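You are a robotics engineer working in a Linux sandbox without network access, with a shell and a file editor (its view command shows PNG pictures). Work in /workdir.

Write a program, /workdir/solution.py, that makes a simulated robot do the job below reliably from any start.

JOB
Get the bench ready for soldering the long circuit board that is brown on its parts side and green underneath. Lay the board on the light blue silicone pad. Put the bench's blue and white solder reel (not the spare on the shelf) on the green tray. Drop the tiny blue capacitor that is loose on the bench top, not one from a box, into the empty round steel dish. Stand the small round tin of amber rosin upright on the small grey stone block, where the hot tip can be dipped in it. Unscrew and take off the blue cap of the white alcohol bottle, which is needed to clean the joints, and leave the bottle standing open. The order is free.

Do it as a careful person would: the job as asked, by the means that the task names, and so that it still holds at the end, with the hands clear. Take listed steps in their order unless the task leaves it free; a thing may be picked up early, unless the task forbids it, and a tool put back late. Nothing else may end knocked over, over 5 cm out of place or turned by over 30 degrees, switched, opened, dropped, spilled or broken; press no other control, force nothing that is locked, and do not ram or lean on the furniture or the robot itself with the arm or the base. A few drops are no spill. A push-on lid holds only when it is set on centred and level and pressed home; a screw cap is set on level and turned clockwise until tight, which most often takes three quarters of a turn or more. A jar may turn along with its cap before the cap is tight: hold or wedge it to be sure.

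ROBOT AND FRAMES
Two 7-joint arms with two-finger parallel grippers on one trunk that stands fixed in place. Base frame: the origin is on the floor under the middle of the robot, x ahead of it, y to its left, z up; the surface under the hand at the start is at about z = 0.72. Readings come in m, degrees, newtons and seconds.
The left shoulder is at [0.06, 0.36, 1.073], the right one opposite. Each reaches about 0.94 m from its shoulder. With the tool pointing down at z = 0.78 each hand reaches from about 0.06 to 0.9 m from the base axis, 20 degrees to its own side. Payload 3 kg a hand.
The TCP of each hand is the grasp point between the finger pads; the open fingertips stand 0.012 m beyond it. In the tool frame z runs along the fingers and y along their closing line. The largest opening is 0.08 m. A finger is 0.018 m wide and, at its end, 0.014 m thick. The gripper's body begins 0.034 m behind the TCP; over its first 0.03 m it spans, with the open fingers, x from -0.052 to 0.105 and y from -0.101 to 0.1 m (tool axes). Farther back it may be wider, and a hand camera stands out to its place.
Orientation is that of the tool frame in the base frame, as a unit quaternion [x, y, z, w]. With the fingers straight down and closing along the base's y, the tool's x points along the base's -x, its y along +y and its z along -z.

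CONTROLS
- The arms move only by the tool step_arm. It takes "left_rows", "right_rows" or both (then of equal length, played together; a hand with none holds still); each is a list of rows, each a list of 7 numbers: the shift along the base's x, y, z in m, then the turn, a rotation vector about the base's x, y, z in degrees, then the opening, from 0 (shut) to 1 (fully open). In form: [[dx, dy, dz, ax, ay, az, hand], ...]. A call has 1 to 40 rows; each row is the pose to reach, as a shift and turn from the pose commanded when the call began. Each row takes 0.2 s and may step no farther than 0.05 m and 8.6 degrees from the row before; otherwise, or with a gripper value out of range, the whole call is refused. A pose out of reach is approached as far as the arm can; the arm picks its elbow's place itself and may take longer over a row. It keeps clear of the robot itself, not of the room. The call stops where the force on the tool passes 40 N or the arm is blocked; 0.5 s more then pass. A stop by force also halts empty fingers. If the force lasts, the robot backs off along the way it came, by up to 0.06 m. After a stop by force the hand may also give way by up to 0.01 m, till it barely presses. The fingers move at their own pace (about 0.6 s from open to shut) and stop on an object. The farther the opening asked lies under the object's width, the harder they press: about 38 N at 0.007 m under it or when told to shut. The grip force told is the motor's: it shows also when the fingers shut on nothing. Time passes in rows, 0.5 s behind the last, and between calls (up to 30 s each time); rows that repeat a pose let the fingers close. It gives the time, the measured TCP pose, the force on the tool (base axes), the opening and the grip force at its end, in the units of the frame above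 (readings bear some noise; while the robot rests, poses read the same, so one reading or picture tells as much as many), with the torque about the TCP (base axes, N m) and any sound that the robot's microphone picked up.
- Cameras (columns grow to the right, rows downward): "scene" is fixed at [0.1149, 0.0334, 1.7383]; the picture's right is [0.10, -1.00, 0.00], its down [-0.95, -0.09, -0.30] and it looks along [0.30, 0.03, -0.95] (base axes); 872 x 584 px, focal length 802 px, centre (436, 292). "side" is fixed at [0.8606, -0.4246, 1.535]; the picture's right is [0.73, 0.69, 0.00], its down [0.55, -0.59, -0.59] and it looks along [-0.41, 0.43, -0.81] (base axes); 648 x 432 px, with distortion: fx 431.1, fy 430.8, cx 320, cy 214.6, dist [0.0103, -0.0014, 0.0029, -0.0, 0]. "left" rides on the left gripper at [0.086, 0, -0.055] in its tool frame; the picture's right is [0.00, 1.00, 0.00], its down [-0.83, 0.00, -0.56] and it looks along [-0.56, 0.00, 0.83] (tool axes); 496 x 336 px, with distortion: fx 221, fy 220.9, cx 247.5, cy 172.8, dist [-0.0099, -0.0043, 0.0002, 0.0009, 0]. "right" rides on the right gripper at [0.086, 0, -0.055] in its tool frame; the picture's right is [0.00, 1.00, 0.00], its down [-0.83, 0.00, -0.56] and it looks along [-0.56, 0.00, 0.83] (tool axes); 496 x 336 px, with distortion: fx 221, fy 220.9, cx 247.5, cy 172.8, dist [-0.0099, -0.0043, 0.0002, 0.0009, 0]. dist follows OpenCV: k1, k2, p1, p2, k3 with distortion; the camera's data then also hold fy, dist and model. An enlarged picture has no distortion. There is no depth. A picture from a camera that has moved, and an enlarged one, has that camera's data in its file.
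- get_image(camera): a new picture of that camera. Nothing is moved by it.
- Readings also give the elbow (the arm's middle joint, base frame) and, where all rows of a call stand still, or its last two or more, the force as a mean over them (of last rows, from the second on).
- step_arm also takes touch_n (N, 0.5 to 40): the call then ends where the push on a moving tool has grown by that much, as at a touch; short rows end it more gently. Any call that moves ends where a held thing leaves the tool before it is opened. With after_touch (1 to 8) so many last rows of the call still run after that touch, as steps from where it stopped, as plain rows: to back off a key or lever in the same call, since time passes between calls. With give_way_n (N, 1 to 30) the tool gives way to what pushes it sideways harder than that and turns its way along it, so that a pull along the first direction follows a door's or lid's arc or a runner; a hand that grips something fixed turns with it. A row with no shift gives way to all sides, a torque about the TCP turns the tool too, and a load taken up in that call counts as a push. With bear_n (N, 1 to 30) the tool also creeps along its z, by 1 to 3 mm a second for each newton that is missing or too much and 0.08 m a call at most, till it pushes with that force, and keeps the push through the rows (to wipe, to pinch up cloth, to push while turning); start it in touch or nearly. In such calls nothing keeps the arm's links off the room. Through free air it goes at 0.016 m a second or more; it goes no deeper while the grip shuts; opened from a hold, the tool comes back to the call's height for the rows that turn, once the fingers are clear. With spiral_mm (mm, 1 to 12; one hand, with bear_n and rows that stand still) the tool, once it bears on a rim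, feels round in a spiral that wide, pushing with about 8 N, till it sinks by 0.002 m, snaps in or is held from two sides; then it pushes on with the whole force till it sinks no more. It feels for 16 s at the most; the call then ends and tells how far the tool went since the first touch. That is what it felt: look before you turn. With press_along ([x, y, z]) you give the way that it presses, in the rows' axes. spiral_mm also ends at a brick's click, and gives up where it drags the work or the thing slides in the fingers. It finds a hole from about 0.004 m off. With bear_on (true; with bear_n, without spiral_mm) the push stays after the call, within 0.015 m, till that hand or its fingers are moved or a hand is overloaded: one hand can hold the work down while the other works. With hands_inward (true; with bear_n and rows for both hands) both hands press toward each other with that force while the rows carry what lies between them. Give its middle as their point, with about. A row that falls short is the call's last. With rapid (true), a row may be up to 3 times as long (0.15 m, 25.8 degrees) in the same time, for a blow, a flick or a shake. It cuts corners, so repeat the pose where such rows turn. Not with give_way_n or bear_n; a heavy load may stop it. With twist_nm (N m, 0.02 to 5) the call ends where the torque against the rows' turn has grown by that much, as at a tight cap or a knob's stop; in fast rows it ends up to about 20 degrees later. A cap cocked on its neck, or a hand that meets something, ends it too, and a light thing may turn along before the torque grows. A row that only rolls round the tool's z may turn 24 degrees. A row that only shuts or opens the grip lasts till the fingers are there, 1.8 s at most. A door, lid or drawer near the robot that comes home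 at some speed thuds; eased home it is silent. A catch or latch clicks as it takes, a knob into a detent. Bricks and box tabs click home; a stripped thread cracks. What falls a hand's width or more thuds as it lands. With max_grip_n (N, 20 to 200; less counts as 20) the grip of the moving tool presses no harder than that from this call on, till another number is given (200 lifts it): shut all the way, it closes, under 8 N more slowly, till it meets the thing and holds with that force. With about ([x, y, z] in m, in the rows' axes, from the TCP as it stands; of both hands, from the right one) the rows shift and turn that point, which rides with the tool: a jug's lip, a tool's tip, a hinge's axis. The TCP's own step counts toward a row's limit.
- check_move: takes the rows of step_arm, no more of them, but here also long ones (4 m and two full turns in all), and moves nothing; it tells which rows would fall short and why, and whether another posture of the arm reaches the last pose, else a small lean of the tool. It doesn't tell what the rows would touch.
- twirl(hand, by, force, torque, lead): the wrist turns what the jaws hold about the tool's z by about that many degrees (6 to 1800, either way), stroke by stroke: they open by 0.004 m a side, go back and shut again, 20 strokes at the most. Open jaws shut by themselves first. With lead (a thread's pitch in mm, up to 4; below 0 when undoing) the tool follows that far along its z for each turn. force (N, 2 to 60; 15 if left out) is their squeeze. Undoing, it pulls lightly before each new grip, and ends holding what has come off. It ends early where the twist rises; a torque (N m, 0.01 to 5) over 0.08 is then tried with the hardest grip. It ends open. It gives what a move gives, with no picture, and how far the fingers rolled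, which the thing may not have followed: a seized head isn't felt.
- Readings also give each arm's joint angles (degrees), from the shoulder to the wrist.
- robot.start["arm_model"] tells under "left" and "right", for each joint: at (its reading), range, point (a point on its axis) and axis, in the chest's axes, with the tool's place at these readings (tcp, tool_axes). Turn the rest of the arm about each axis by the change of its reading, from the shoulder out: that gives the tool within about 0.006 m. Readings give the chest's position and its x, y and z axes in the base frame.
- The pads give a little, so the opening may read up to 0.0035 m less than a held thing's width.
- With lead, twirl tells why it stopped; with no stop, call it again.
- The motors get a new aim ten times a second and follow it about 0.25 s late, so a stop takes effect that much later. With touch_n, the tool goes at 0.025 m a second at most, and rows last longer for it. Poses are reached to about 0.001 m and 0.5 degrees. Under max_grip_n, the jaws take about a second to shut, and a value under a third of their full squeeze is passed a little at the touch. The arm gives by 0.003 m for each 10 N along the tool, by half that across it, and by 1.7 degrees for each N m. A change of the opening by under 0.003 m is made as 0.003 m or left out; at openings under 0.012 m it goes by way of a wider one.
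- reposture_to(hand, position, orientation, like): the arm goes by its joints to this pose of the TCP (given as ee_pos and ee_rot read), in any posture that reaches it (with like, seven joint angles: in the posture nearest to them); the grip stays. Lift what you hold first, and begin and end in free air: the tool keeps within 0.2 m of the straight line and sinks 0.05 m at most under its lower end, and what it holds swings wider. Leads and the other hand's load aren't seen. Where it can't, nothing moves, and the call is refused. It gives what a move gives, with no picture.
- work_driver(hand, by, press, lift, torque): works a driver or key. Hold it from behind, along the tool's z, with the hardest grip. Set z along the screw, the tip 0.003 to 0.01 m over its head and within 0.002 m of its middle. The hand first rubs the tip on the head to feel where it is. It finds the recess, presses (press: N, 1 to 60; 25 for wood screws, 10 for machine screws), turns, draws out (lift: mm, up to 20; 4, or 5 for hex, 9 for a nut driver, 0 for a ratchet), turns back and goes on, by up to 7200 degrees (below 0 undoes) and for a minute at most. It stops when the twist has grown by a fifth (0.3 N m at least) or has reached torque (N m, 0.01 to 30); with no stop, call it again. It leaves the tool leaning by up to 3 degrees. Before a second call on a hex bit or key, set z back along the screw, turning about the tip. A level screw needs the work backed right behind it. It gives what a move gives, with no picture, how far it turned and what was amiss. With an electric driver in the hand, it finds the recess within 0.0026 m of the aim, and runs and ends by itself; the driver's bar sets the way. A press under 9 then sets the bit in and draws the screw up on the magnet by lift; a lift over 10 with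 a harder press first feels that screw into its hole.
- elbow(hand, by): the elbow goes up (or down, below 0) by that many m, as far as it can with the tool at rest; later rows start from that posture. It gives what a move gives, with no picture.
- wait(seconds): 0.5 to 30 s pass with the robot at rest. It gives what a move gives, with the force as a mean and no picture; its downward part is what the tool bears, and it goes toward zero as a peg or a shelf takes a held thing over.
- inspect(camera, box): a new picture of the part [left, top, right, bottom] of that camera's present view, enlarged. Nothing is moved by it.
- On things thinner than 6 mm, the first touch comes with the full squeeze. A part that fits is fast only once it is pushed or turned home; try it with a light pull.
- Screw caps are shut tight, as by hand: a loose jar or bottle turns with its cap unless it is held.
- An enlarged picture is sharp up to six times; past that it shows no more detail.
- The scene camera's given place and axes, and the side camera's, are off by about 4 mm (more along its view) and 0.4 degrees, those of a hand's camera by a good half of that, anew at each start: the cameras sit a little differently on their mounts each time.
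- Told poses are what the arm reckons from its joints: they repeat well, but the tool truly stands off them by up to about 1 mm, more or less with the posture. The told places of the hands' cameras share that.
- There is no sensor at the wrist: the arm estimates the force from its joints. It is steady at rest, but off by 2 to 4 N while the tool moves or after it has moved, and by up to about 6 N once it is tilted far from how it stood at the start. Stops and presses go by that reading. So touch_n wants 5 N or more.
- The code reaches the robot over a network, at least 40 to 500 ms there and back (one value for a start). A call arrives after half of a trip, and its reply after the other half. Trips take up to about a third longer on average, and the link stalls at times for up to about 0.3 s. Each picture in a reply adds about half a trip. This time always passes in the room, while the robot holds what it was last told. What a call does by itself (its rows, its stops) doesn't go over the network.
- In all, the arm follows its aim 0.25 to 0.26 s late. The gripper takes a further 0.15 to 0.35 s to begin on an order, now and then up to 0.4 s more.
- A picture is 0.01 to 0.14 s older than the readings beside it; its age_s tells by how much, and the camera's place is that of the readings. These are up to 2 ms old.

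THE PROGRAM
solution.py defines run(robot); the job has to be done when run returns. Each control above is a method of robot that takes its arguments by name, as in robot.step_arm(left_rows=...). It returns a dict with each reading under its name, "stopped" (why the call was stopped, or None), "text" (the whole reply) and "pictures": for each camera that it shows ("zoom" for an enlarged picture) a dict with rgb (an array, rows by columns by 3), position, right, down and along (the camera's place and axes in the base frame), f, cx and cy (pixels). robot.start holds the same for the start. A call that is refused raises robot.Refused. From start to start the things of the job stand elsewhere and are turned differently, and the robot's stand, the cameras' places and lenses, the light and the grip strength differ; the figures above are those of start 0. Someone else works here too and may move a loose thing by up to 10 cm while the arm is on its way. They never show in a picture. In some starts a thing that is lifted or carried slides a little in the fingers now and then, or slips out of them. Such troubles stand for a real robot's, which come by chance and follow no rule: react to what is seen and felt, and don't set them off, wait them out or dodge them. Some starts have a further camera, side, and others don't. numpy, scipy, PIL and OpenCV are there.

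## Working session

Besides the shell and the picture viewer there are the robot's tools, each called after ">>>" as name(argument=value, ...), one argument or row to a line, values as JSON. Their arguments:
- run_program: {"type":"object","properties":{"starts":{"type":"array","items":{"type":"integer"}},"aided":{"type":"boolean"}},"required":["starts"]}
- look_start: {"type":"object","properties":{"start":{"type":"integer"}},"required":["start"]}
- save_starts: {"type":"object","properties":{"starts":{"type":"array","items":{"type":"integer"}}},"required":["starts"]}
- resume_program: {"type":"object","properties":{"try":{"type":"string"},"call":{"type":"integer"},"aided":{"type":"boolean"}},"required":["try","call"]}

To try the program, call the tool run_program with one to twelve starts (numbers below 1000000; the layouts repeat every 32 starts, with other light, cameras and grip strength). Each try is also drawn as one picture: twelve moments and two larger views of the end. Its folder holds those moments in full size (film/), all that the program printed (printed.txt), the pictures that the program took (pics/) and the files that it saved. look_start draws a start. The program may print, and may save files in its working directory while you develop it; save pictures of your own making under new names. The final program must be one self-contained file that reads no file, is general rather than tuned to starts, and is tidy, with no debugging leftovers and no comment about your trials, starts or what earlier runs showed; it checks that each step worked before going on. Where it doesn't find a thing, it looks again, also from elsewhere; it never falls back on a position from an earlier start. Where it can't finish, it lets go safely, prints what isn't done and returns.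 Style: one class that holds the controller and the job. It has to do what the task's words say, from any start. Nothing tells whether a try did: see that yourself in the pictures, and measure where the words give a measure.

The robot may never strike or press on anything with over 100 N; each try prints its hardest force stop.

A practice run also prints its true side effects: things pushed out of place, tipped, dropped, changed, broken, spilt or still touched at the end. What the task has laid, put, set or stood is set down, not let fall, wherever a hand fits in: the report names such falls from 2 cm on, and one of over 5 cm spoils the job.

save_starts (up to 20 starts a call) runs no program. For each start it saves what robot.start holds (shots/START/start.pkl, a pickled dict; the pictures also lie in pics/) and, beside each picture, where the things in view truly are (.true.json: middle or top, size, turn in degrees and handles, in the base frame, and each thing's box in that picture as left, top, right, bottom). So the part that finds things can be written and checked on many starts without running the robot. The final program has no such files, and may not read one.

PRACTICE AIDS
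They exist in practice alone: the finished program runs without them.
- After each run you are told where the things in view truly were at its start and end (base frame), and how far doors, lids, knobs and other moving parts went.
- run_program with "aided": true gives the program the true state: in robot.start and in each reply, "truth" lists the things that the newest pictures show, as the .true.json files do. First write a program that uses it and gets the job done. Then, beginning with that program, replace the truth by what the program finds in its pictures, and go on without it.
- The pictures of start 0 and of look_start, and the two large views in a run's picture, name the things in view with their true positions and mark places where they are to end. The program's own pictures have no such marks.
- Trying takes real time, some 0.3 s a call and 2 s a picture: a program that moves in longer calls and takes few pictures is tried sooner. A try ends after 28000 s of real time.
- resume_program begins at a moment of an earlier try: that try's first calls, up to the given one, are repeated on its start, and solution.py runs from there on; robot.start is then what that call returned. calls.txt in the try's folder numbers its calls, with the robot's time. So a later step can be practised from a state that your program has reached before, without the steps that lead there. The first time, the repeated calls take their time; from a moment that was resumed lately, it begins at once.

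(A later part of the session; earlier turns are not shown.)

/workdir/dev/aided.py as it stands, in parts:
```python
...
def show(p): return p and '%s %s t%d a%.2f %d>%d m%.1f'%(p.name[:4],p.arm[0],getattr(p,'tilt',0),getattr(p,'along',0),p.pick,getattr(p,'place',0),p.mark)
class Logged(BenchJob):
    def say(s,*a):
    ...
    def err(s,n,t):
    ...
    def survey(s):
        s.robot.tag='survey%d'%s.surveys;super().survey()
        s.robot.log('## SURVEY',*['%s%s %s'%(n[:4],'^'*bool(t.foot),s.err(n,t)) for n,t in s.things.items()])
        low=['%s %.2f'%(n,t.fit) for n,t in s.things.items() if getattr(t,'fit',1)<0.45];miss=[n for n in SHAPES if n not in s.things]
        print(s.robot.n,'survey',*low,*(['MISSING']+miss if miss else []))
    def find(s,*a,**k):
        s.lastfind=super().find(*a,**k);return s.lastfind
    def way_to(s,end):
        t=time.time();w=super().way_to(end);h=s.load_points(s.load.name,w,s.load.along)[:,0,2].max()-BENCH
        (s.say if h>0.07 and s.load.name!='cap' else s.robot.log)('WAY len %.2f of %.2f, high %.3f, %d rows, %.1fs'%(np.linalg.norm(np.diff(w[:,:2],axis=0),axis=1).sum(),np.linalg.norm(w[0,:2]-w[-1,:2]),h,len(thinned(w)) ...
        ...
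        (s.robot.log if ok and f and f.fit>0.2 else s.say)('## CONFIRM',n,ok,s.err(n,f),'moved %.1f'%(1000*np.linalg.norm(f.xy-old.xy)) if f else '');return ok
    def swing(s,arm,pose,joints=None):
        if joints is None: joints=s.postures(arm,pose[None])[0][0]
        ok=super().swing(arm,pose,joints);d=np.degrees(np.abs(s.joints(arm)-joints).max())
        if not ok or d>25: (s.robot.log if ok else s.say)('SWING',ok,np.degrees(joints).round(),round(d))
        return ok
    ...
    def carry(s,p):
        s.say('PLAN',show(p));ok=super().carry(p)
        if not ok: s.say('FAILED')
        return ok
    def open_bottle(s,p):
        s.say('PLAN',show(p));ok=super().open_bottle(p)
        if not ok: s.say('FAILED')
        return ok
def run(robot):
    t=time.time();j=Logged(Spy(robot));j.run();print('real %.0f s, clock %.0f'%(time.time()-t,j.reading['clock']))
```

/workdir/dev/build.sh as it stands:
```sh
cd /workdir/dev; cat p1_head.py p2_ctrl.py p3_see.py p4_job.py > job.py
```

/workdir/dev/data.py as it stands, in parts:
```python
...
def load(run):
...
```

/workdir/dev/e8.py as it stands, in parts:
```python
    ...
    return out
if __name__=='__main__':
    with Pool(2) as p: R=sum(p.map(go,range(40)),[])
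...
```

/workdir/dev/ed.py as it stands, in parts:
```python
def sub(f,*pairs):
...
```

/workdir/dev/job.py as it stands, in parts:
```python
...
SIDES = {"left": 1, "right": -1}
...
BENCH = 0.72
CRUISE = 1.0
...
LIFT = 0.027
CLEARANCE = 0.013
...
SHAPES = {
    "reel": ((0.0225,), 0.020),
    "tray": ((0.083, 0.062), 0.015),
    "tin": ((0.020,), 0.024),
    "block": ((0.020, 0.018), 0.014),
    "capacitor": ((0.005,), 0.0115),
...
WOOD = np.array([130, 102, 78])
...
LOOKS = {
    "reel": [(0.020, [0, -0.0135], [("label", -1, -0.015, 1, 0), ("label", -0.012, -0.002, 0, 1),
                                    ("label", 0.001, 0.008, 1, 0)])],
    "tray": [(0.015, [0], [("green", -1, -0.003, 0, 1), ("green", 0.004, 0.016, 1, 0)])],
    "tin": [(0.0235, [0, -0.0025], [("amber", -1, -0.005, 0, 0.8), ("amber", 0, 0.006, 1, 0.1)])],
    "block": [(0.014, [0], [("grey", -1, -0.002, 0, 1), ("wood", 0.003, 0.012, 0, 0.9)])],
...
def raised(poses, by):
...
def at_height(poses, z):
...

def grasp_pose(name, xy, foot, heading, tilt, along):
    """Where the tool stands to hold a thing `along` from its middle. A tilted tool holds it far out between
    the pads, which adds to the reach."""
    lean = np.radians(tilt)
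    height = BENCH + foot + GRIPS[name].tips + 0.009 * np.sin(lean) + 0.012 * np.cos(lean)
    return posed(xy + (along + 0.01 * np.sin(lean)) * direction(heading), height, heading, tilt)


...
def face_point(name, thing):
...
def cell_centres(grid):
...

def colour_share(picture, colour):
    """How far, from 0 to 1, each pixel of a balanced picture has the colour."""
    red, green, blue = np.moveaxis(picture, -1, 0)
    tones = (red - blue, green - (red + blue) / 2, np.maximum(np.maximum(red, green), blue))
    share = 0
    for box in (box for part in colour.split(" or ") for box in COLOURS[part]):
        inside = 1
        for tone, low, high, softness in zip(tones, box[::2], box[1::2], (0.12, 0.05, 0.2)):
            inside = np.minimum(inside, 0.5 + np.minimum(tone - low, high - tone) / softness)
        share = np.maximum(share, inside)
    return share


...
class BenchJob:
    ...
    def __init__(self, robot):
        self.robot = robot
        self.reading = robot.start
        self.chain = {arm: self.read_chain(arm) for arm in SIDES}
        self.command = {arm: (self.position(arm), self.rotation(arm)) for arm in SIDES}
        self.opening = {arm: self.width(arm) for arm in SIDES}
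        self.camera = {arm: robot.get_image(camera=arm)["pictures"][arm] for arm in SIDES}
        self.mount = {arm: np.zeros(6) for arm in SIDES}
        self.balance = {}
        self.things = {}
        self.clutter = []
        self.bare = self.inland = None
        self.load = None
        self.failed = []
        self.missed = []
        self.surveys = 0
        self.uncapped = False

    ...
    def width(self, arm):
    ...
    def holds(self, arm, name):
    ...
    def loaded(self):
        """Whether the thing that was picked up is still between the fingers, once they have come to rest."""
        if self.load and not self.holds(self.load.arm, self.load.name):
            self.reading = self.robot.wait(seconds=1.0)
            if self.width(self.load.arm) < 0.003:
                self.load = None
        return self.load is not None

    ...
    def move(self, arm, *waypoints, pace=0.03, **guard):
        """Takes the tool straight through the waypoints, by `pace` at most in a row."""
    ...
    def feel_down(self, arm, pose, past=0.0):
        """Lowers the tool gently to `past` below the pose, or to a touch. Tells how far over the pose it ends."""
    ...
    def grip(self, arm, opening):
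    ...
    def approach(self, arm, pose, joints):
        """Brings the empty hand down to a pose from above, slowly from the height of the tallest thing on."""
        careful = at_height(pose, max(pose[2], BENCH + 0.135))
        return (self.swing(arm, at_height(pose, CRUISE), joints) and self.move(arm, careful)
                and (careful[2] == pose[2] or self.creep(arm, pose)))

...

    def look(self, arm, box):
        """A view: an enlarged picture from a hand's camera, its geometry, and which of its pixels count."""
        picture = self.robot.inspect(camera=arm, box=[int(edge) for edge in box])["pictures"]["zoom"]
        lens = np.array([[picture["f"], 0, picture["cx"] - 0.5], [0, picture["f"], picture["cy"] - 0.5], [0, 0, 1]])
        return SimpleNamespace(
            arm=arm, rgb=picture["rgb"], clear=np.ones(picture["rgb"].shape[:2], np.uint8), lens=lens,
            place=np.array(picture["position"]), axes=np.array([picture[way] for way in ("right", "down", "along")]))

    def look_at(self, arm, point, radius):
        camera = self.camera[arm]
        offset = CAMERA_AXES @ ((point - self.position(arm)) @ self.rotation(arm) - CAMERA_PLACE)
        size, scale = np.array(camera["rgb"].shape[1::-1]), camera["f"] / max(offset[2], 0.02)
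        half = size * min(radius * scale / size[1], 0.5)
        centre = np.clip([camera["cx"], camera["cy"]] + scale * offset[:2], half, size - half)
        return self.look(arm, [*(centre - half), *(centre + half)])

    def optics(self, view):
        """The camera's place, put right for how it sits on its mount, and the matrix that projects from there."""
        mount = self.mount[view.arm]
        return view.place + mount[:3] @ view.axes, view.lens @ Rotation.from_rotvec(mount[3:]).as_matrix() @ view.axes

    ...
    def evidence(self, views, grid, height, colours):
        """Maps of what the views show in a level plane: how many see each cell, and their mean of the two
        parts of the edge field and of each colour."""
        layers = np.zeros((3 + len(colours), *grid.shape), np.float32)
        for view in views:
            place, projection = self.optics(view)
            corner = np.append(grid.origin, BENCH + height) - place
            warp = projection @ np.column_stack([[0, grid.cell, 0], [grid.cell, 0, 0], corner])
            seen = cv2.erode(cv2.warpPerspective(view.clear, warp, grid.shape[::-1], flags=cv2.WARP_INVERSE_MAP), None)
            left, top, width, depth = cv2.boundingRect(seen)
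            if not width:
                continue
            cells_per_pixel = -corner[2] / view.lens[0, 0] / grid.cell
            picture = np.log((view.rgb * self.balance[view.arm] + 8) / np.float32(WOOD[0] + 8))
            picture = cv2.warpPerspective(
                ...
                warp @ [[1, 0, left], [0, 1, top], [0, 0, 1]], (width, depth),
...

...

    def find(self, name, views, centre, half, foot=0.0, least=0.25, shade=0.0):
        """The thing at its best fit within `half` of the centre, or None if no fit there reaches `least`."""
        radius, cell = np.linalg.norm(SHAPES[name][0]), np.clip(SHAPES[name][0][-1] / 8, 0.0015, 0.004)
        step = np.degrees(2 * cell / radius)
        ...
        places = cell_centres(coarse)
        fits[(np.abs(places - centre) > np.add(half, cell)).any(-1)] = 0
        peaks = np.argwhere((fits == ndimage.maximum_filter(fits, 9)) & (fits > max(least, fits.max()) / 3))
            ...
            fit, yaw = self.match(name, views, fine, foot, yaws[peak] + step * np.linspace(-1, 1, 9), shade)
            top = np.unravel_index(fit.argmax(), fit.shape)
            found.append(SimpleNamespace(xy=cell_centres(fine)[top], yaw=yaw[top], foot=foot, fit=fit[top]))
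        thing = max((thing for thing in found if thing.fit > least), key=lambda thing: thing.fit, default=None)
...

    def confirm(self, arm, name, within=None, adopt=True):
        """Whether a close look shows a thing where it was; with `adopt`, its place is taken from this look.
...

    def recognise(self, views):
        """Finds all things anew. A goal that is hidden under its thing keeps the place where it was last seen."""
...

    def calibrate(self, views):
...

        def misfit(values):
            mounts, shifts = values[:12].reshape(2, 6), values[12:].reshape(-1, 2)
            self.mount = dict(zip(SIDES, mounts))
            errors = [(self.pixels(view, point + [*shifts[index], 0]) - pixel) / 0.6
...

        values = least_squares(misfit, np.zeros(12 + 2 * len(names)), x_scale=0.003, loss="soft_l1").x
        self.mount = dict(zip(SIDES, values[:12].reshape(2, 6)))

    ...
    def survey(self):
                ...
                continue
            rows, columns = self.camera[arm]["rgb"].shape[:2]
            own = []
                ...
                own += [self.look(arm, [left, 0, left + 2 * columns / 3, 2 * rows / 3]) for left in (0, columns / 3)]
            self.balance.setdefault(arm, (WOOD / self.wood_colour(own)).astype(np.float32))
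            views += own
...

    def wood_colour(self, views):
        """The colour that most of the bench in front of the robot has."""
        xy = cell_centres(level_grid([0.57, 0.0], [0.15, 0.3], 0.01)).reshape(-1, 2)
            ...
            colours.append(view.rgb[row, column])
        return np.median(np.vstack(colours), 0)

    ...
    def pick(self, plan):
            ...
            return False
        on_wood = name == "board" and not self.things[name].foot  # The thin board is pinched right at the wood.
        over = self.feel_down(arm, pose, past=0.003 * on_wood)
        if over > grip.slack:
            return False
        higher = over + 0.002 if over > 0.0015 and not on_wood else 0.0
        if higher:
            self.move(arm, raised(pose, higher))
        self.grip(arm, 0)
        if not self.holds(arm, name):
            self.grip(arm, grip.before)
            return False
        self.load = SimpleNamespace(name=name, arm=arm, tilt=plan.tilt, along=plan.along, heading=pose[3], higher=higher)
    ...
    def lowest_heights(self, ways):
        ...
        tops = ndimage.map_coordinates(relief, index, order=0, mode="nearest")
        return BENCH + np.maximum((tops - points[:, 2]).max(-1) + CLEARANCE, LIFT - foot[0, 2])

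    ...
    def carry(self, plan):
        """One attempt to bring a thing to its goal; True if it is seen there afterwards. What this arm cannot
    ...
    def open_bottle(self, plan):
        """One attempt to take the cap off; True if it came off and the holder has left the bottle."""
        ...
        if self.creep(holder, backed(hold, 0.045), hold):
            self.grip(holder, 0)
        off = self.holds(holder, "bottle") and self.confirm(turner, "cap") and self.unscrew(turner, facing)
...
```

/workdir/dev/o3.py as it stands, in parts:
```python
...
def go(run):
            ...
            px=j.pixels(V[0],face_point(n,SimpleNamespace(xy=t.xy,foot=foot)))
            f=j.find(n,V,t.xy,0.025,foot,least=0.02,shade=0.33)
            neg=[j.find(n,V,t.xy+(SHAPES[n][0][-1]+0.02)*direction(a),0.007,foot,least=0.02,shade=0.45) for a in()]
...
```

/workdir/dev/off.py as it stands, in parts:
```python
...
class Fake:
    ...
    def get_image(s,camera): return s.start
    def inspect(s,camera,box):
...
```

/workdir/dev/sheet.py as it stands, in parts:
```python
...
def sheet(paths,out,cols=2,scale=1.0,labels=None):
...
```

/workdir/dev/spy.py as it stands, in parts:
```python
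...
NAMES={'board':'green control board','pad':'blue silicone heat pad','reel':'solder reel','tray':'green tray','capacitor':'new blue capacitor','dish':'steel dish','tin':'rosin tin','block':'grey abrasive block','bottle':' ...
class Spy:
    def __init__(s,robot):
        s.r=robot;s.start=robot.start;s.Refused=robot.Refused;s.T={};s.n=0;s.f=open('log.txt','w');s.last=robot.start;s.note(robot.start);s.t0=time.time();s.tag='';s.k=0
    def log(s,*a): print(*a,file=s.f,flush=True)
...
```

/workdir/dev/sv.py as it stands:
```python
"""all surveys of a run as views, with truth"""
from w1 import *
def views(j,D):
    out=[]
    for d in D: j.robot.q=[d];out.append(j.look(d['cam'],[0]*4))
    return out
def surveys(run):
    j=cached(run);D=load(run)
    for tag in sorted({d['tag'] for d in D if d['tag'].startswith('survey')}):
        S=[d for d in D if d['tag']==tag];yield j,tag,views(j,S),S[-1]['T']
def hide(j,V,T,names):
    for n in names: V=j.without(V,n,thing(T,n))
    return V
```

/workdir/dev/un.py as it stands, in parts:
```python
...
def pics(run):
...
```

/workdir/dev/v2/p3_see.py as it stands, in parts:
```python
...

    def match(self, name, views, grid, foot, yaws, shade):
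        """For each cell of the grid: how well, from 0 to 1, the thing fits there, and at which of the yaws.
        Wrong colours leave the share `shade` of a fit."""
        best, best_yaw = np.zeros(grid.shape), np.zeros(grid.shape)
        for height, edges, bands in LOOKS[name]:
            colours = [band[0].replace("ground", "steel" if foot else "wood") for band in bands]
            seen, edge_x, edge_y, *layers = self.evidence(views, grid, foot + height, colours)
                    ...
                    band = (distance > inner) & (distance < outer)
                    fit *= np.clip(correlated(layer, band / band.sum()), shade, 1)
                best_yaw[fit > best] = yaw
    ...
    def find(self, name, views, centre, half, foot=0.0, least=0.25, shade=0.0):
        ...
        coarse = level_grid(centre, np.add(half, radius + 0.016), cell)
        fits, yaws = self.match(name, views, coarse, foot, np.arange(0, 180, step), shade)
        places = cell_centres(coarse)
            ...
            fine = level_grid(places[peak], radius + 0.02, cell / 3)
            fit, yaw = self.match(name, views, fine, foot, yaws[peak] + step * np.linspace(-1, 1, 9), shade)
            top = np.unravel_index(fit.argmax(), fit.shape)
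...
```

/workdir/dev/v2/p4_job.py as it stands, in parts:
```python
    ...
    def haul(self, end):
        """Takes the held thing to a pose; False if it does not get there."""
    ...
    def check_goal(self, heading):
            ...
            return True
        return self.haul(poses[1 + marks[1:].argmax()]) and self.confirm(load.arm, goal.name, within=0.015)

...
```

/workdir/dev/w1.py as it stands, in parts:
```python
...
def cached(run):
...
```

```bash
cd /workdir/dev; python - <<'E'
from ed import sub
sub('p1_head.py',
('''        self.camera = {arm: robot.get_image(camera=arm)["pictures"][arm] for arm in SIDES}
        self.mount = {arm: np.zeros(6) for arm in SIDES}
        self.balance = {}
''','''        self.cameras = robot.start["pictures"]
        self.mount = {camera: np.zeros(6) for camera in self.cameras}
        self.balance = {camera: self.wood_balance([as_view(camera, picture)])
                        for camera, picture in self.cameras.items() if camera not in SIDES}
'''),
('''def colour_share(''','''def as_view(camera, picture):
    """A picture with its geometry and a mask of the pixels that count."""
    lens = np.array([[picture["f"], 0, picture["cx"] - 0.5], [0, picture["f"], picture["cy"] - 0.5], [0, 0, 1]])
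    return SimpleNamespace(
        camera=camera, rgb=picture["rgb"], clear=np.ones(picture["rgb"].shape[:2], np.uint8), lens=lens,
        place=np.array(picture["position"]), axes=np.array([picture[way] for way in ("right", "down", "along")]))


def colour_share('''),
('''def grasp_pose(''','''def squeezed(name):
    """An opening that holds a thing with the full force, yet keeps the fingers from dragging it if it slips."""
    return 2 * SHAPES[name][0][-1] - 0.01


def grasp_pose('''))
sub('p2_ctrl.py',
('if self.width(self.load.arm) < 0.003:','if self.width(self.load.arm) < squeezed(self.load.name) + 0.003:'))
sub('p3_see.py',
(('    def look(self, arm, box):','    def look_at('),'''    def look(self, camera, box):
        reply = self.robot.inspect(camera=camera, box=[int(edge) for edge in box])
        return as_view(camera, reply["pictures"]["zoom"])

'''),
('camera = self.camera[arm]','camera = self.cameras[arm]'),
('self.mount[view.arm]','self.mount[view.camera]'),
('self.balance[view.arm]','self.balance[view.camera]'),
('            self.mount = dict(zip(SIDES, mounts))','            self.mount.update(zip(SIDES, mounts))'),
('self.mount = dict(zip(SIDES, values[:12].reshape(2, 6)))','self.mount.update(zip(SIDES, values[:12].reshape(2, 6)))'),
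('self.camera[arm]["rgb"]','self.cameras[arm]["rgb"]'),
('self.balance.setdefault(arm, (WOOD / self.wood_colour(own)).astype(np.float32))','self.balance.setdefault(arm, self.wood_balance(own))'),
('''    def wood_colour(self, views):
        """The colour that most of the bench in front of the robot has."""''','''    def wood_balance(self, views):
        """The gains that give WOOD's colour to most of the bench in front of the robot."""'''),
('return np.median(np.vstack(colours), 0)','return (WOOD / np.median(np.vstack(colours), 0)).astype(np.float32)'),
('''    def find(self, name, views, centre, half, foot=0.0, least=0.25, shade=0.0):
        """The thing at its best fit within `half` of the centre, or None if no fit there reaches `least`."""
''','''    def find(self, name, views, centre, half, foot=0.0, least=0.25, expected=False):
        """The thing at its best fit within `half` of the centre, or None if no fit there reaches `least`.
        Where the thing is expected, it may lie in the hand's shade, and fits near the centre are preferred."""
        shade, pull = (0.33, 8.0) if expected else (0.0, 0.0)
'''),
('''        fits[(np.abs(places - centre)''','''        fits *= 1 - pull * np.linalg.norm(places - centre, axis=-1)
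        fits[(np.abs(places - centre)'''),
('''            top = np.unravel_index(fit.argmax(), fit.shape)
''','''            fit *= 1 - pull * np.linalg.norm(cell_centres(fine) - centre, axis=-1)
            top = np.unravel_index(fit.argmax(), fit.shape)
'''),
(('    def confirm(','    def recognise('),'''    def excused(self, name):
        """Notes that a thing was missed. It counts as there if it was missed here before, and a survey has
        found it here since."""
        place = self.things[name].xy
        self.missed.append((name, place, self.surveys))
        return any(other == name and np.linalg.norm(xy - place) < 0.005 and surveys < self.surveys
                   for other, xy, surveys in self.missed)

    def confirm(self, arm, name, within=None, adopt=True):
        """Whether a close look shows a thing where it was; with `adopt`, its place is taken from this look."""
        thing = self.things[name]
        view = self.look_at(arm, face_point(name, thing), SHAPES[name][0][0] + 0.03)
        found = self.find(name, [view], thing.xy, 0.025, thing.foot, least=0.11, expected=True)
        if not found or np.linalg.norm(found.xy - thing.xy) > (within or max(0.01, SHAPES[name][0][0] / 4)):
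            return self.excused(name)
        if adopt:
            self.things[name] = found
        return True

    def undisturbed(self):
        """False if a camera shows that a thing which is tall enough to be in the way has been moved."""
        unseen = {name: self.things[name] for name in ("cap", "dish") if name in self.things}
        for camera in self.balance:
            if not unseen:
                break
            view = self.look(camera, [0, 0, *self.cameras[camera]["rgb"].shape[1::-1]])
            for name, thing in list(unseen.items()):
                if found := self.find(name, [view], thing.xy, 0.12, thing.foot, least=0.33):
                    del unseen[name]
                    if np.linalg.norm(found.xy - thing.xy) > 0.025 and not self.excused(name):
                        return False
        return True

'''))
sub('p2_ctrl.py',
('''        return (self.swing(arm, at_height(pose, CRUISE), joints) and self.move(arm, careful)
''','''        return (self.swing(arm, at_height(pose, CRUISE), joints) and self.move(arm, careful) and self.undisturbed()
'''))
sub('p4_job.py',
('''        on_wood = name == "board" and not self.things[name].foot  # The thin board is pinched right at the wood.
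        over = self.feel_down(arm, pose, past=0.003 * on_wood)
        if over > grip.slack:
            return False
        higher = over + 0.002 if over > 0.0015 and not on_wood else 0.0
        if higher:
            self.move(arm, raised(pose, higher))
        self.grip(arm, 0)
''','''        on_wood = name == "board" and not self.things[name].foot
        over, higher = self.feel_down(arm, pose, past=0.003 * on_wood), 0.0
        if over > grip.slack or not self.undisturbed():
            return False
        if on_wood:
            self.move(arm, raised(pose, over - 0.0025))  # The board is so thin that the fingertips must stay on the wood.
        elif over > 0.0015:
            higher = over + 0.002
            self.move(arm, raised(pose, higher))
        self.grip(arm, squeezed(name))
'''),
('''        return BENCH + np.maximum((tops - points[:, 2]).max(-1) + CLEARANCE, LIFT - foot[0, 2])''',
'''        sag = 0.3 * abs(load.along)
        return BENCH + np.maximum((tops - points[:, 2]).max(-1) + CLEARANCE + sag, LIFT - foot[0, 2])'''),
('''            self.grip(arm, 0)
            if not self.holds(arm, "cap"):''','''            self.grip(arm, squeezed("cap"))
            if not self.holds(arm, "cap"):'''),
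('self.grip(holder, 0)','self.grip(holder, squeezed("bottle"))'))
sub('spy.py',("s.r=robot;s.start=robot.start;","s.r=robot;s.start=dict(robot.start)\n        if 'scene' not in s.start.get('pictures',{}) or 'left' not in s.start['pictures']: s.start['pictures']={c:robot.get_image(camera=c)['pictures'][c] for c in('scene','left','right')}\n        "))
sub('aided.py',("    def swing(s,","""    def undisturbed(s):
        s.robot.tag='watch';n=s.robot.n;s.seen=[];ok=super().undisturbed();(s.robot.log if ok else s.say)('WATCH',ok,*s.seen);return ok
    def swing(s,"""),
("        s.lastfind=super().find(*a,**k);return s.lastfind","        s.lastfind=super().find(*a,**k)\n        if s.robot.tag=='watch' and s.lastfind: s.seen.append('%s:%s:%s'%(a[0],a[1][0].camera,s.err(a[0],s.lastfind)))\n        return s.lastfind"),
("        s.say('PLAN',show(p));ok=super().carry(p)\n        if not ok: s.say('FAILED')","        s.robot.log('## PLAN',show(p));ok=super().carry(p)\n        if not ok: s.say('FAILED',show(p))"),
("        s.say('PLAN',show(p));ok=super().open_bottle(p)\n        if not ok: s.say('FAILED')","        s.robot.log('## PLAN',show(p));ok=super().open_bottle(p)\n        if not ok: s.say('FAILED',show(p))"),
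("<0.45];miss","<0.36];miss"),
("print('real %.0f s, clock %.0f'%(time.time()-t,j.reading['clock']))","T=j.robot.T.get(NAMES['cap']);print('cap',T and (T['centre'],T['tilt']),'real %.0f'%(time.time()-t))"))
E
sh build.sh; python -c "
import pickle;print(list(pickle.load(open('/workdir/shots/5/start.pkl','rb'))['pictures']))
from job import *;print([squeezed(n) for n in SHAPES])"; python o3.py ../runs/01[0126]* 2>&1 | cut -c1-130
```

```text
['scene', 'right', 'left', 'side']
reel 78 low 0.31(118:73) 0.36(113:33) 0.40(110:51) 0.43(119:83) err 4.7(102:71) 4.0(139:35) 3.4(154:66) neg [0. 0. 0.]
tray 24 low 0.29(116:37) 0.29(119:88) 0.30(117:75) 0.32(114:55) err 5.3(118:77) 5.3(119:88) 3.0(132:40) neg [0. 0. 0.]
tin 91 low 0.20(117:32) 0.20(110:32) 0.24(119:32) 0.25(106:71) err 5.1(110:32) 3.0(113:90) 2.6(154:32) neg [0. 0. 0.]
block 23 low 0.44(116:96) 0.47(rt5:117) 0.48(120:214) 0.49(159:60) err 3.2(119:70) 2.4(153:61) 2.3(154:39) neg [0. 0. 0.]
capacitor 94 low 0.16(139:87) 0.17(159:106) 0.26(114:225) 0.27(113:83) err 6.0(139:75) 4.3(157:93) 4.0(rt5:94) neg [0. 0. 0.]
dish 26 low 0.13(106:109) 0.18(114:219) 0.24(120:114) 0.24(113:77) err 8.4(139:80) 8.1(132:80) 8.0(156:97) neg [0. 0. 0.]
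board 90 low 0.31(155:89) 0.32(159:72) 0.33(116:70) 0.34(113:52) err 19.8(159:74) 11.5(rt5:131) 10.7(112:108) neg [0. 0. 0.]
pad 23 low 0.49(116:76) 0.58(155:79) 0.73(157:59) 0.73(rt5:136) err 4.1(157:59) 3.7(143:40) 2.9(153:40) neg [0. 0. 0.]
cap 73 low 0.68(106:184) 0.68(143:113) 0.73(132:115) 0.73(156:109) err 3.1(132:115) 3.1(155:112) 2.8(116:107) neg [0. 0. 0.]Traceback (most recent call last):
  File "<stdin>", line 2, in <module>
  File "/workdir/dev/ed.py", line 7, in sub
    assert s.count(a)==1,(f,a,s.count(a));s=s.replace(a,b)
           ^^^^^^^^^^^^^
AssertionError: ('p1_head.py', '        self.camera = {arm: robot.get_image(camera=arm)["pictures"][arm] for arm in SIDES}\n        self.mount = {arm: np.zeros(6) for arm in SIDES}\n        self.balance = {}\n', 0)
Traceback (most recent call last):
  File "<string>", line 3, in <module>
    from job import *;print([squeezed(n) for n in SHAPES])
                             ^^^^^^^^
NameError: name 'squeezed' is not defined
```

```bash
cd /workdir/dev; python - <<'E'
from ed import sub
sub('p1_head.py',
('''def colour_share(''','''def as_view(camera, picture):
    """A picture with its geometry and a mask of the pixels that count."""
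    lens = np.array([[picture["f"], 0, picture["cx"] - 0.5], [0, picture["f"], picture["cy"] - 0.5], [0, 0, 1]])
    return SimpleNamespace(
        camera=camera, rgb=picture["rgb"], clear=np.ones(picture["rgb"].shape[:2], np.uint8), lens=lens,
        place=np.array(picture["position"]), axes=np.array([picture[way] for way in ("right", "down", "along")]))


def colour_share('''),
('''def grasp_pose(''','''def squeezed(name):
    """An opening that holds a thing with the full force, yet keeps the fingers from dragging it if it slips."""
    return 2 * SHAPES[name][0][-1] - 0.01


def grasp_pose('''))
sub('p2_ctrl.py',
('''        self.camera = {arm: robot.get_image(camera=arm)["pictures"][arm] for arm in SIDES}
        self.mount = {arm: np.zeros(6) for arm in SIDES}
        self.balance = {}
''','''        self.cameras = robot.start["pictures"]
        self.mount = {camera: np.zeros(6) for camera in self.cameras}
        self.balance = {camera: self.wood_balance([as_view(camera, picture)])
                        for camera, picture in self.cameras.items() if camera not in SIDES}
'''),
('if self.width(self.load.arm) < 0.003:','if self.width(self.load.arm) < squeezed(self.load.name) + 0.003:'))
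sub('p3_see.py',
(('    def look(self, arm, box):','    def look_at('),'''    def look(self, camera, box):
        reply = self.robot.inspect(camera=camera, box=[int(edge) for edge in box])
        return as_view(camera, reply["pictures"]["zoom"])

'''),
('camera = self.camera[arm]','camera = self.cameras[arm]'),
('self.mount[view.arm]','self.mount[view.camera]'),
('self.balance[view.arm]','self.balance[view.camera]'),
('            self.mount = dict(zip(SIDES, mounts))','            self.mount.update(zip(SIDES, mounts))'),
('self.mount = dict(zip(SIDES, values[:12].reshape(2, 6)))','self.mount.update(zip(SIDES, values[:12].reshape(2, 6)))'),
('self.camera[arm]["rgb"]','self.cameras[arm]["rgb"]'),
('self.balance.setdefault(arm, (WOOD / self.wood_colour(own)).astype(np.float32))','self.balance.setdefault(arm, self.wood_balance(own))'),
('''    def wood_colour(self, views):
        """The colour that most of the bench in front of the robot has."""''','''    def wood_balance(self, views):
        """The gains that give WOOD's colour to most of the bench in front of the robot."""'''),
('return np.median(np.vstack(colours), 0)','return (WOOD / np.median(np.vstack(colours), 0)).astype(np.float32)'),
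('''    def find(self, name, views, centre, half, foot=0.0, least=0.25, shade=0.0):
        """The thing at its best fit within `half` of the centre, or None if no fit there reaches `least`."""
''','''    def find(self, name, views, centre, half, foot=0.0, least=0.25, expected=False):
        """The thing at its best fit within `half` of the centre, or None if no fit there reaches `least`.
        Where the thing is expected, it may lie in the hand's shade, and fits near the centre are preferred."""
        shade, pull = (0.33, 8.0) if expected else (0.0, 0.0)
'''),
('''        fits[(np.abs(places - centre)''','''        fits *= 1 - pull * np.linalg.norm(places - centre, axis=-1)
        fits[(np.abs(places - centre)'''),
('''            top = np.unravel_index(fit.argmax(), fit.shape)
''','''            fit *= 1 - pull * np.linalg.norm(cell_centres(fine) - centre, axis=-1)
            top = np.unravel_index(fit.argmax(), fit.shape)
'''),
(('    def confirm(','    def recognise('),'''    def excused(self, name):
        """Notes that a thing was missed. It counts as there if it was missed here before, and a survey has
        found it here since."""
        place = self.things[name].xy
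        self.missed.append((name, place, self.surveys))
        return any(other == name and np.linalg.norm(xy - place) < 0.005 and surveys < self.surveys
                   for other, xy, surveys in self.missed)

    def confirm(self, arm, name, within=None, adopt=True):
        """Whether a close look shows a thing where it was; with `adopt`, its place is taken from this look."""
        thing = self.things[name]
        view = self.look_at(arm, face_point(name, thing), SHAPES[name][0][0] + 0.03)
        found = self.find(name, [view], thing.xy, 0.025, thing.foot, least=0.11, expected=True)
        if not found or np.linalg.norm(found.xy - thing.xy) > (within or max(0.01, SHAPES[name][0][0] / 4)):
            return self.excused(name)
        if adopt:
            self.things[name] = found
        return True

    def undisturbed(self):
        """False if a camera shows that a thing which is tall enough to be in the way has been moved."""
        unseen = {name: self.things[name] for name in ("cap", "dish") if name in self.things}
        for camera in self.balance:
            if not unseen:
                break
            view = self.look(camera, [0, 0, *self.cameras[camera]["rgb"].shape[1::-1]])
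            for name, thing in list(unseen.items()):
                if found := self.find(name, [view], thing.xy, 0.12, thing.foot, least=0.33):
                    del unseen[name]
                    if np.linalg.norm(found.xy - thing.xy) > 0.025 and not self.excused(name):
                        return False
        return True

'''))
sub('p2_ctrl.py',
('''        return (self.swing(arm, at_height(pose, CRUISE), joints) and self.move(arm, careful)
''','''        return (self.swing(arm, at_height(pose, CRUISE), joints) and self.move(arm, careful) and self.undisturbed()
'''))
sub('p4_job.py',
('''        on_wood = name == "board" and not self.things[name].foot  # The thin board is pinched right at the wood.
        over = self.feel_down(arm, pose, past=0.003 * on_wood)
        if over > grip.slack:
            return False
        higher = over + 0.002 if over > 0.0015 and not on_wood else 0.0
        if higher:
            self.move(arm, raised(pose, higher))
        self.grip(arm, 0)
''','''        on_wood = name == "board" and not self.things[name].foot
        over, higher = self.feel_down(arm, pose, past=0.003 * on_wood), 0.0
        if over > grip.slack or not self.undisturbed():
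            return False
        if on_wood:
            self.move(arm, raised(pose, over - 0.0025))  # The board is so thin that the fingertips must stay on the wood.
        elif over > 0.0015:
            higher = over + 0.002
            self.move(arm, raised(pose, higher))
        self.grip(arm, squeezed(name))
'''),
('''        return BENCH + np.maximum((tops - points[:, 2]).max(-1) + CLEARANCE, LIFT - foot[0, 2])''',
'''        sag = 0.3 * abs(load.along)
        return BENCH + np.maximum((tops - points[:, 2]).max(-1) + CLEARANCE + sag, LIFT - foot[0, 2])'''),
('''            self.grip(arm, 0)
            if not self.holds(arm, "cap"):''','''            self.grip(arm, squeezed("cap"))
            if not self.holds(arm, "cap"):'''),
('self.grip(holder, 0)','self.grip(holder, squeezed("bottle"))'))
sub('spy.py',("s.r=robot;s.start=robot.start;","s.r=robot;s.start=dict(robot.start)\n        if 'scene' not in s.start.get('pictures',{}) or 'left' not in s.start['pictures']: s.start['pictures']={c:robot.get_image(camera=c)['pictures'][c] for c in('scene','left','right')}\n        "))
sub('aided.py',("    def swing(s,","""    def undisturbed(s):
        s.robot.tag='watch';n=s.robot.n;s.seen=[];ok=super().undisturbed();(s.robot.log if ok else s.say)('WATCH',ok,*s.seen);return ok
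    def swing(s,"""),
("        s.lastfind=super().find(*a,**k);return s.lastfind","        s.lastfind=super().find(*a,**k)\n        if s.robot.tag=='watch' and s.lastfind: s.seen.append('%s:%s:%s'%(a[0],a[1][0].camera,s.err(a[0],s.lastfind)))\n        return s.lastfind"),
("        s.say('PLAN',show(p));ok=super().carry(p)\n        if not ok: s.say('FAILED')","        s.robot.log('## PLAN',show(p));ok=super().carry(p)\n        if not ok: s.say('FAILED',show(p))"),
("        s.say('PLAN',show(p));ok=super().open_bottle(p)\n        if not ok: s.say('FAILED')","        s.robot.log('## PLAN',show(p));ok=super().open_bottle(p)\n        if not ok: s.say('FAILED',show(p))"),
("<0.45];miss","<0.36];miss"),
("print('real %.0f s, clock %.0f'%(time.time()-t,j.reading['clock']))","T=j.robot.T.get(NAMES['cap']);print('cap',T and (T['centre'],T['tilt']),'real %.0f'%(time.time()-t))"))
sub('o3.py',("least=0.02,shade=0.33)","least=0.02,expected=True)"))
E
sh build.sh; python -c "
from job import *;print([squeezed(n) for n in SHAPES])"; python o3.py ../runs/01[0126]* 2>&1 | cut -c1-130 | grep "capac\|dish\|board\|tin\|Err"; cat > cs2.py <<'E'
import sys,glob;from data import load;from sheet import sheet
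ims=[]
for a in sys.argv[1:]:
    r,n=a.split(':');ims+=[d['pic']['rgb'][...,::-1].copy() for d in load(sorted(glob.glob('../runs/*'+r+'/pics.pkl'))[-1][:-9]) if d['n']==int(n)][:1]
sheet(ims,'../view/a.png',3,0.7,sys.argv[1:])
E
python cs2.py 016_start139:80 132:80 156:97 159:74 016_start139:75 016_start139:87
```

```text
[0.034999999999999996, 0.114, 0.03, 0.025999999999999995, 0.0, 0.07, 0.04, 0.052, 0.041999999999999996, 0.019999999999999997]
tin 91 low 0.19(117:32) 0.19(110:32) 0.24(119:32) 0.25(106:71) err 5.1(110:32) 3.0(113:90) 2.6(102:52) neg [0. 0. 0.]
capacitor 94 low 0.16(139:87) 0.17(159:106) 0.26(114:225) 0.27(113:83) err 6.0(139:75) 4.3(157:93) 3.6(114:68) neg [0. 0. 0.]
dish 26 low 0.13(106:109) 0.18(114:219) 0.24(120:114) 0.24(113:77) err 8.4(139:80) 6.8(156:97) 4.0(106:109) neg [0. 0. 0.]
board 90 low 0.31(155:89) 0.32(116:70) 0.32(159:72) 0.33(113:52) err 6.2(159:74) 6.1(155:73) 4.2(116:70) neg [0. 0. 0.]
```

View /workdir/view/a.png

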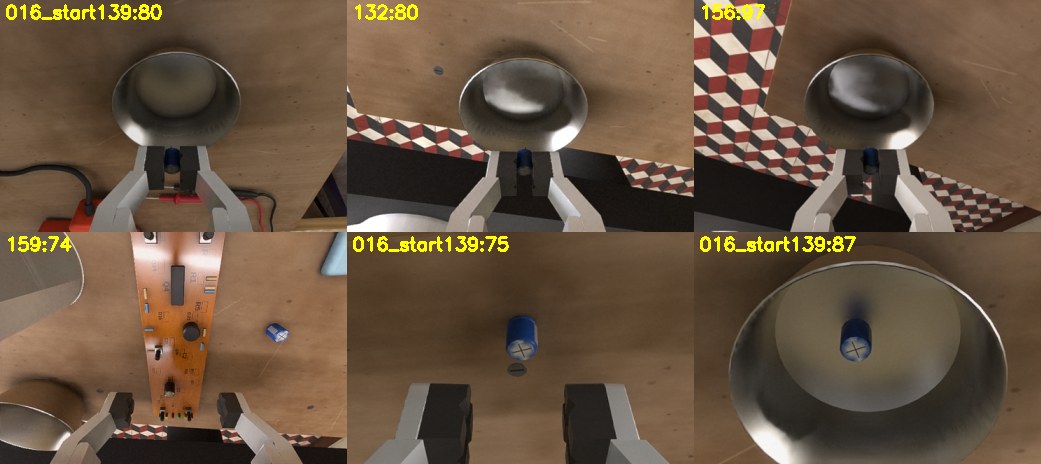

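```bash
cd /workdir/dev; cat > o4.py <<'E'
from sv import *
from multiprocessing import Pool
A=LOOKS['capacitor']
def go(run):
    j=cached(run);out=[];cp=[]
    for d in load(run):
        if d['tag']=='sight dish':
            t=thing(d['T'],'dish');V=views(j,[d]);o=[]
            for r,h in product((0.039,0.040,0.041,0.042,0.043),(0.031,0.033,0.035)):
                SHAPES['dish']=((r,),h);LOOKS['dish']=[(h,*LOOKS['dish'][0][1:])]
                f=j.find('dish',V,t.xy,0.025,0,least=0.02,expected=True);o.append((f.fit,1000*np.linalg.norm(f.xy-t.xy)))
            out.append(o)
        if d['tag'] in('sight capacitor','tumbled capacitor'):
            t=thing(d['T'],'capacitor');V=views(j,[d]);o=[t.tilt,t.foot>0.003]
            for l in A:
                LOOKS['capacitor']=[l];f=j.find('capacitor',V,t.xy,0.025,0.005*(t.foot>0.003),least=0.02,expected=True);o+=[f.fit,1000*np.linalg.norm(f.xy-t.xy)] if f else [0,0]
            cp.append(o);LOOKS['capacitor']=A
    return out,cp
if __name__=='__main__':
    with Pool(2) as p: R=p.map(go,sys.argv[1:])
    D=np.array(sum([r[0] for r in R],[]));print(np.median(D[...,0],0).reshape(5,3).round(2),(D[...,1]>4.5).sum(0).reshape(5,3))
    C=np.array(sum([r[1] for r in R],[]),float);print(C[C[:,4]>0.6*C[:,2]].round(2))
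E
python o4.py ../runs/01[0126]*
```

```text
[[0.31 0.33 0.34]
 [0.34 0.34 0.28]
 [0.33 0.28 0.23]
 [0.27 0.23 0.2 ]
 [0.22 0.2  0.18]] [[ 7  4  4]
 [ 3  2  7]
 [ 2  3  8]
 [ 4  7 15]
 [ 6 14 20]]
[[ 0.    0.    0.86  1.    0.53  2.83]
 [ 0.    0.    0.88  1.8   0.58  1.12]
 [ 0.    1.    0.83  1.41  0.75  1.8 ]
 [ 0.    0.    0.86  0.5   0.65  0.5 ]
 [ 0.    1.    0.83  0.5   0.81  0.71]
 [ 0.    0.    0.44  2.24  0.5   2.5 ]
 [ 0.    0.    0.37  2.69  0.64  3.2 ]
 [ 0.    0.    0.81  1.12  0.71  1.41]
 [ 0.    0.    0.75  1.12  0.48  2.24]
 [ 0.    0.    0.69  0.71  0.48  2.06]
 [ 0.    0.    0.57  1.12  0.55  4.03]
 [ 0.    1.    0.72  2.06  0.44  0.5 ]
 [ 0.    1.    0.65  1.12  0.43  0.71]
 [ 0.    0.    0.78  0.5   0.54  1.5 ]
 [ 0.    0.    0.57  0.71  0.47  3.35]
 [ 0.    1.    0.7   1.58  0.46  0.71]
 [ 0.    0.    0.74  1.58  0.5   2.24]
 [ 0.    0.    0.43  1.58  0.39  4.03]
 [ 0.    0.    0.43  0.    0.4   2.06]
 [ 0.    0.    0.24  0.5   0.41  3.64]
 [ 0.    0.    0.46  0.    0.42  2.06]
 [ 0.    0.    0.25  0.71  0.44  3.16]
 [ 0.    1.    0.26  0.5   0.16  1.  ]
 [ 0.    0.    0.68  1.12  0.49  2.92]
 [ 0.    0.    0.58  2.06  0.54  4.92]
 [ 0.    1.    0.68  2.12  0.42  1.  ]
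 [ 0.    0.    0.55  1.8   0.48  4.47]
 [ 0.    0.    0.63  0.5   0.49  1.5 ]
 [ 0.    0.    0.55  0.71  0.56  3.04]
 [ 0.    0.    0.66  0.71  0.5   2.24]
 [ 0.    0.    0.46  0.5   0.51  3.61]
 [ 0.    1.    0.75  1.12  0.56  0.5 ]
 [ 0.    0.    0.76  1.    0.48  1.8 ]
 [ 0.    0.    0.63  1.58  0.6   3.54]
 [ 0.    1.    0.56  0.5   0.35  1.58]
 [ 0.    0.    0.76  1.41  0.51  1.58]
 [ 0.    0.    0.43  2.12  0.49  2.24]
 [ 0.    1.    0.74  0.5   0.53  2.12]
 [ 0.    0.    0.51  1.8   0.47  4.03]
 [90.    0.    0.23  1.12  0.53  3.2 ]
 [90.    0.    0.29  1.12  0.61  2.24]
 [ 0.    0.    0.67  0.71  0.54  3.35]
 [90.    0.    0.19  1.12  0.55  2.5 ]
 [90.    0.    0.21  0.71  0.62  1.  ]
 [ 0.    0.    0.8   0.    0.52  1.41]
 [ 0.    0.    0.77  0.71  0.54  3.81]
 [90.    0.    0.22  1.12  0.64  2.69]
 [90.    0.    0.21  0.71  0.64  1.  ]
 [90.    0.    0.28  2.    0.56  3.  ]
 [90.    0.    0.29  2.24  0.62  1.  ]
 [ 0.    0.    0.71  1.    0.59  3.04]
 [ 0.    0.    0.4   1.5   0.48  3.04]
 [ 0.    0.    0.4   2.    0.56  6.02]
 [ 0.    1.    0.16  1.58  0.14  0.71]
 [ 0.    0.    0.8   0.5   0.49  0.71]
 [ 0.    0.    0.75  0.71  0.54  4.47]
 [ 0.    1.    0.77  1.12  0.52  0.  ]
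 [ 0.    0.    0.62  1.5   0.51  3.54]
 [ 0.    1.    0.79  0.71  0.5   0.71]
 [ 0.    0.    0.71  0.71  0.51  1.8 ]
 [ 0.    0.    0.58  0.5   0.55  3.81]
 [ 0.    1.    0.69  0.5   0.51  2.24]
 [ 0.    0.    0.78  2.12  0.51  2.55]
 [ 0.    0.    0.64  2.12  0.59  4.27]
 [ 0.    1.    0.79  2.06  0.57  2.06]
 [ 0.    0.    0.73  1.    0.53  3.04]
 [ 0.    0.    0.71  0.5   0.54  2.5 ]
 [ 0.    0.    0.5   1.    0.58  4.3 ]
 [ 0.    1.    0.53  0.71  0.35  1.12]
 [ 0.    0.    0.81  1.58  0.73  1.58]
 [ 0.    0.    0.62  1.5   0.47  1.12]
 [ 0.    1.    0.83  1.12  0.71  1.12]
 [ 0.    0.    0.48  1.    0.47  1.5 ]
 [ 0.    0.    0.44  1.    0.61  3.04]
 [ 0.    1.    0.17  0.    0.16  1.12]]
```

```bash
cd /workdir/dev; python - <<'E'
from ed import sub
sub('p3_see.py',
('''    def match(self, name, views, grid, foot, yaws, shade):
        """For each cell of the grid: how well, from 0 to 1, the thing fits there, and at which of the yaws.
        Wrong colours leave the share `shade` of a fit."""
        best, best_yaw = np.zeros(grid.shape), np.zeros(grid.shape)
        for height, edges, bands in LOOKS[name]:
''','''    def match(self, name, views, grid, foot, yaws, expected):
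        """For each cell of the grid: how well, from 0 to 1, the thing fits there, and at which of the yaws."""
        best, best_yaw = np.zeros(grid.shape), np.zeros(grid.shape)
        for height, edges, bands in LOOKS[name][:1] if expected else LOOKS[name]:
'''),
('band / band.sum()), shade, 1)','band / band.sum()), 0.33 * expected, 1)'),
('''        Where the thing is expected, it may lie in the hand's shade, and fits near the centre are preferred."""
        shade, pull = (0.33, 8.0) if expected else (0.0, 0.0)
''','''        Where the thing is expected under the hand, whose shade it may lie in, its colours count less and fits
        near the centre are preferred."""
        pull = 8.0 * expected
'''),
('np.arange(0, 180, step), shade)','np.arange(0, 180, step), expected)'),
('np.linspace(-1, 1, 9), shade)','np.linspace(-1, 1, 9), expected)'))
sub('p4_job.py',
('''        return self.haul(poses[1 + marks[1:].argmax()]) and self.confirm(load.arm, goal.name, within=0.015)''',
'''        return (self.haul(poses[1 + marks[1:].argmax()])
                and self.confirm(load.arm, goal.name, within=0.015, adopt=goal.leeway < 0.015))'''))
E
sh build.sh; ./use aided
```

```text
(no output)
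```

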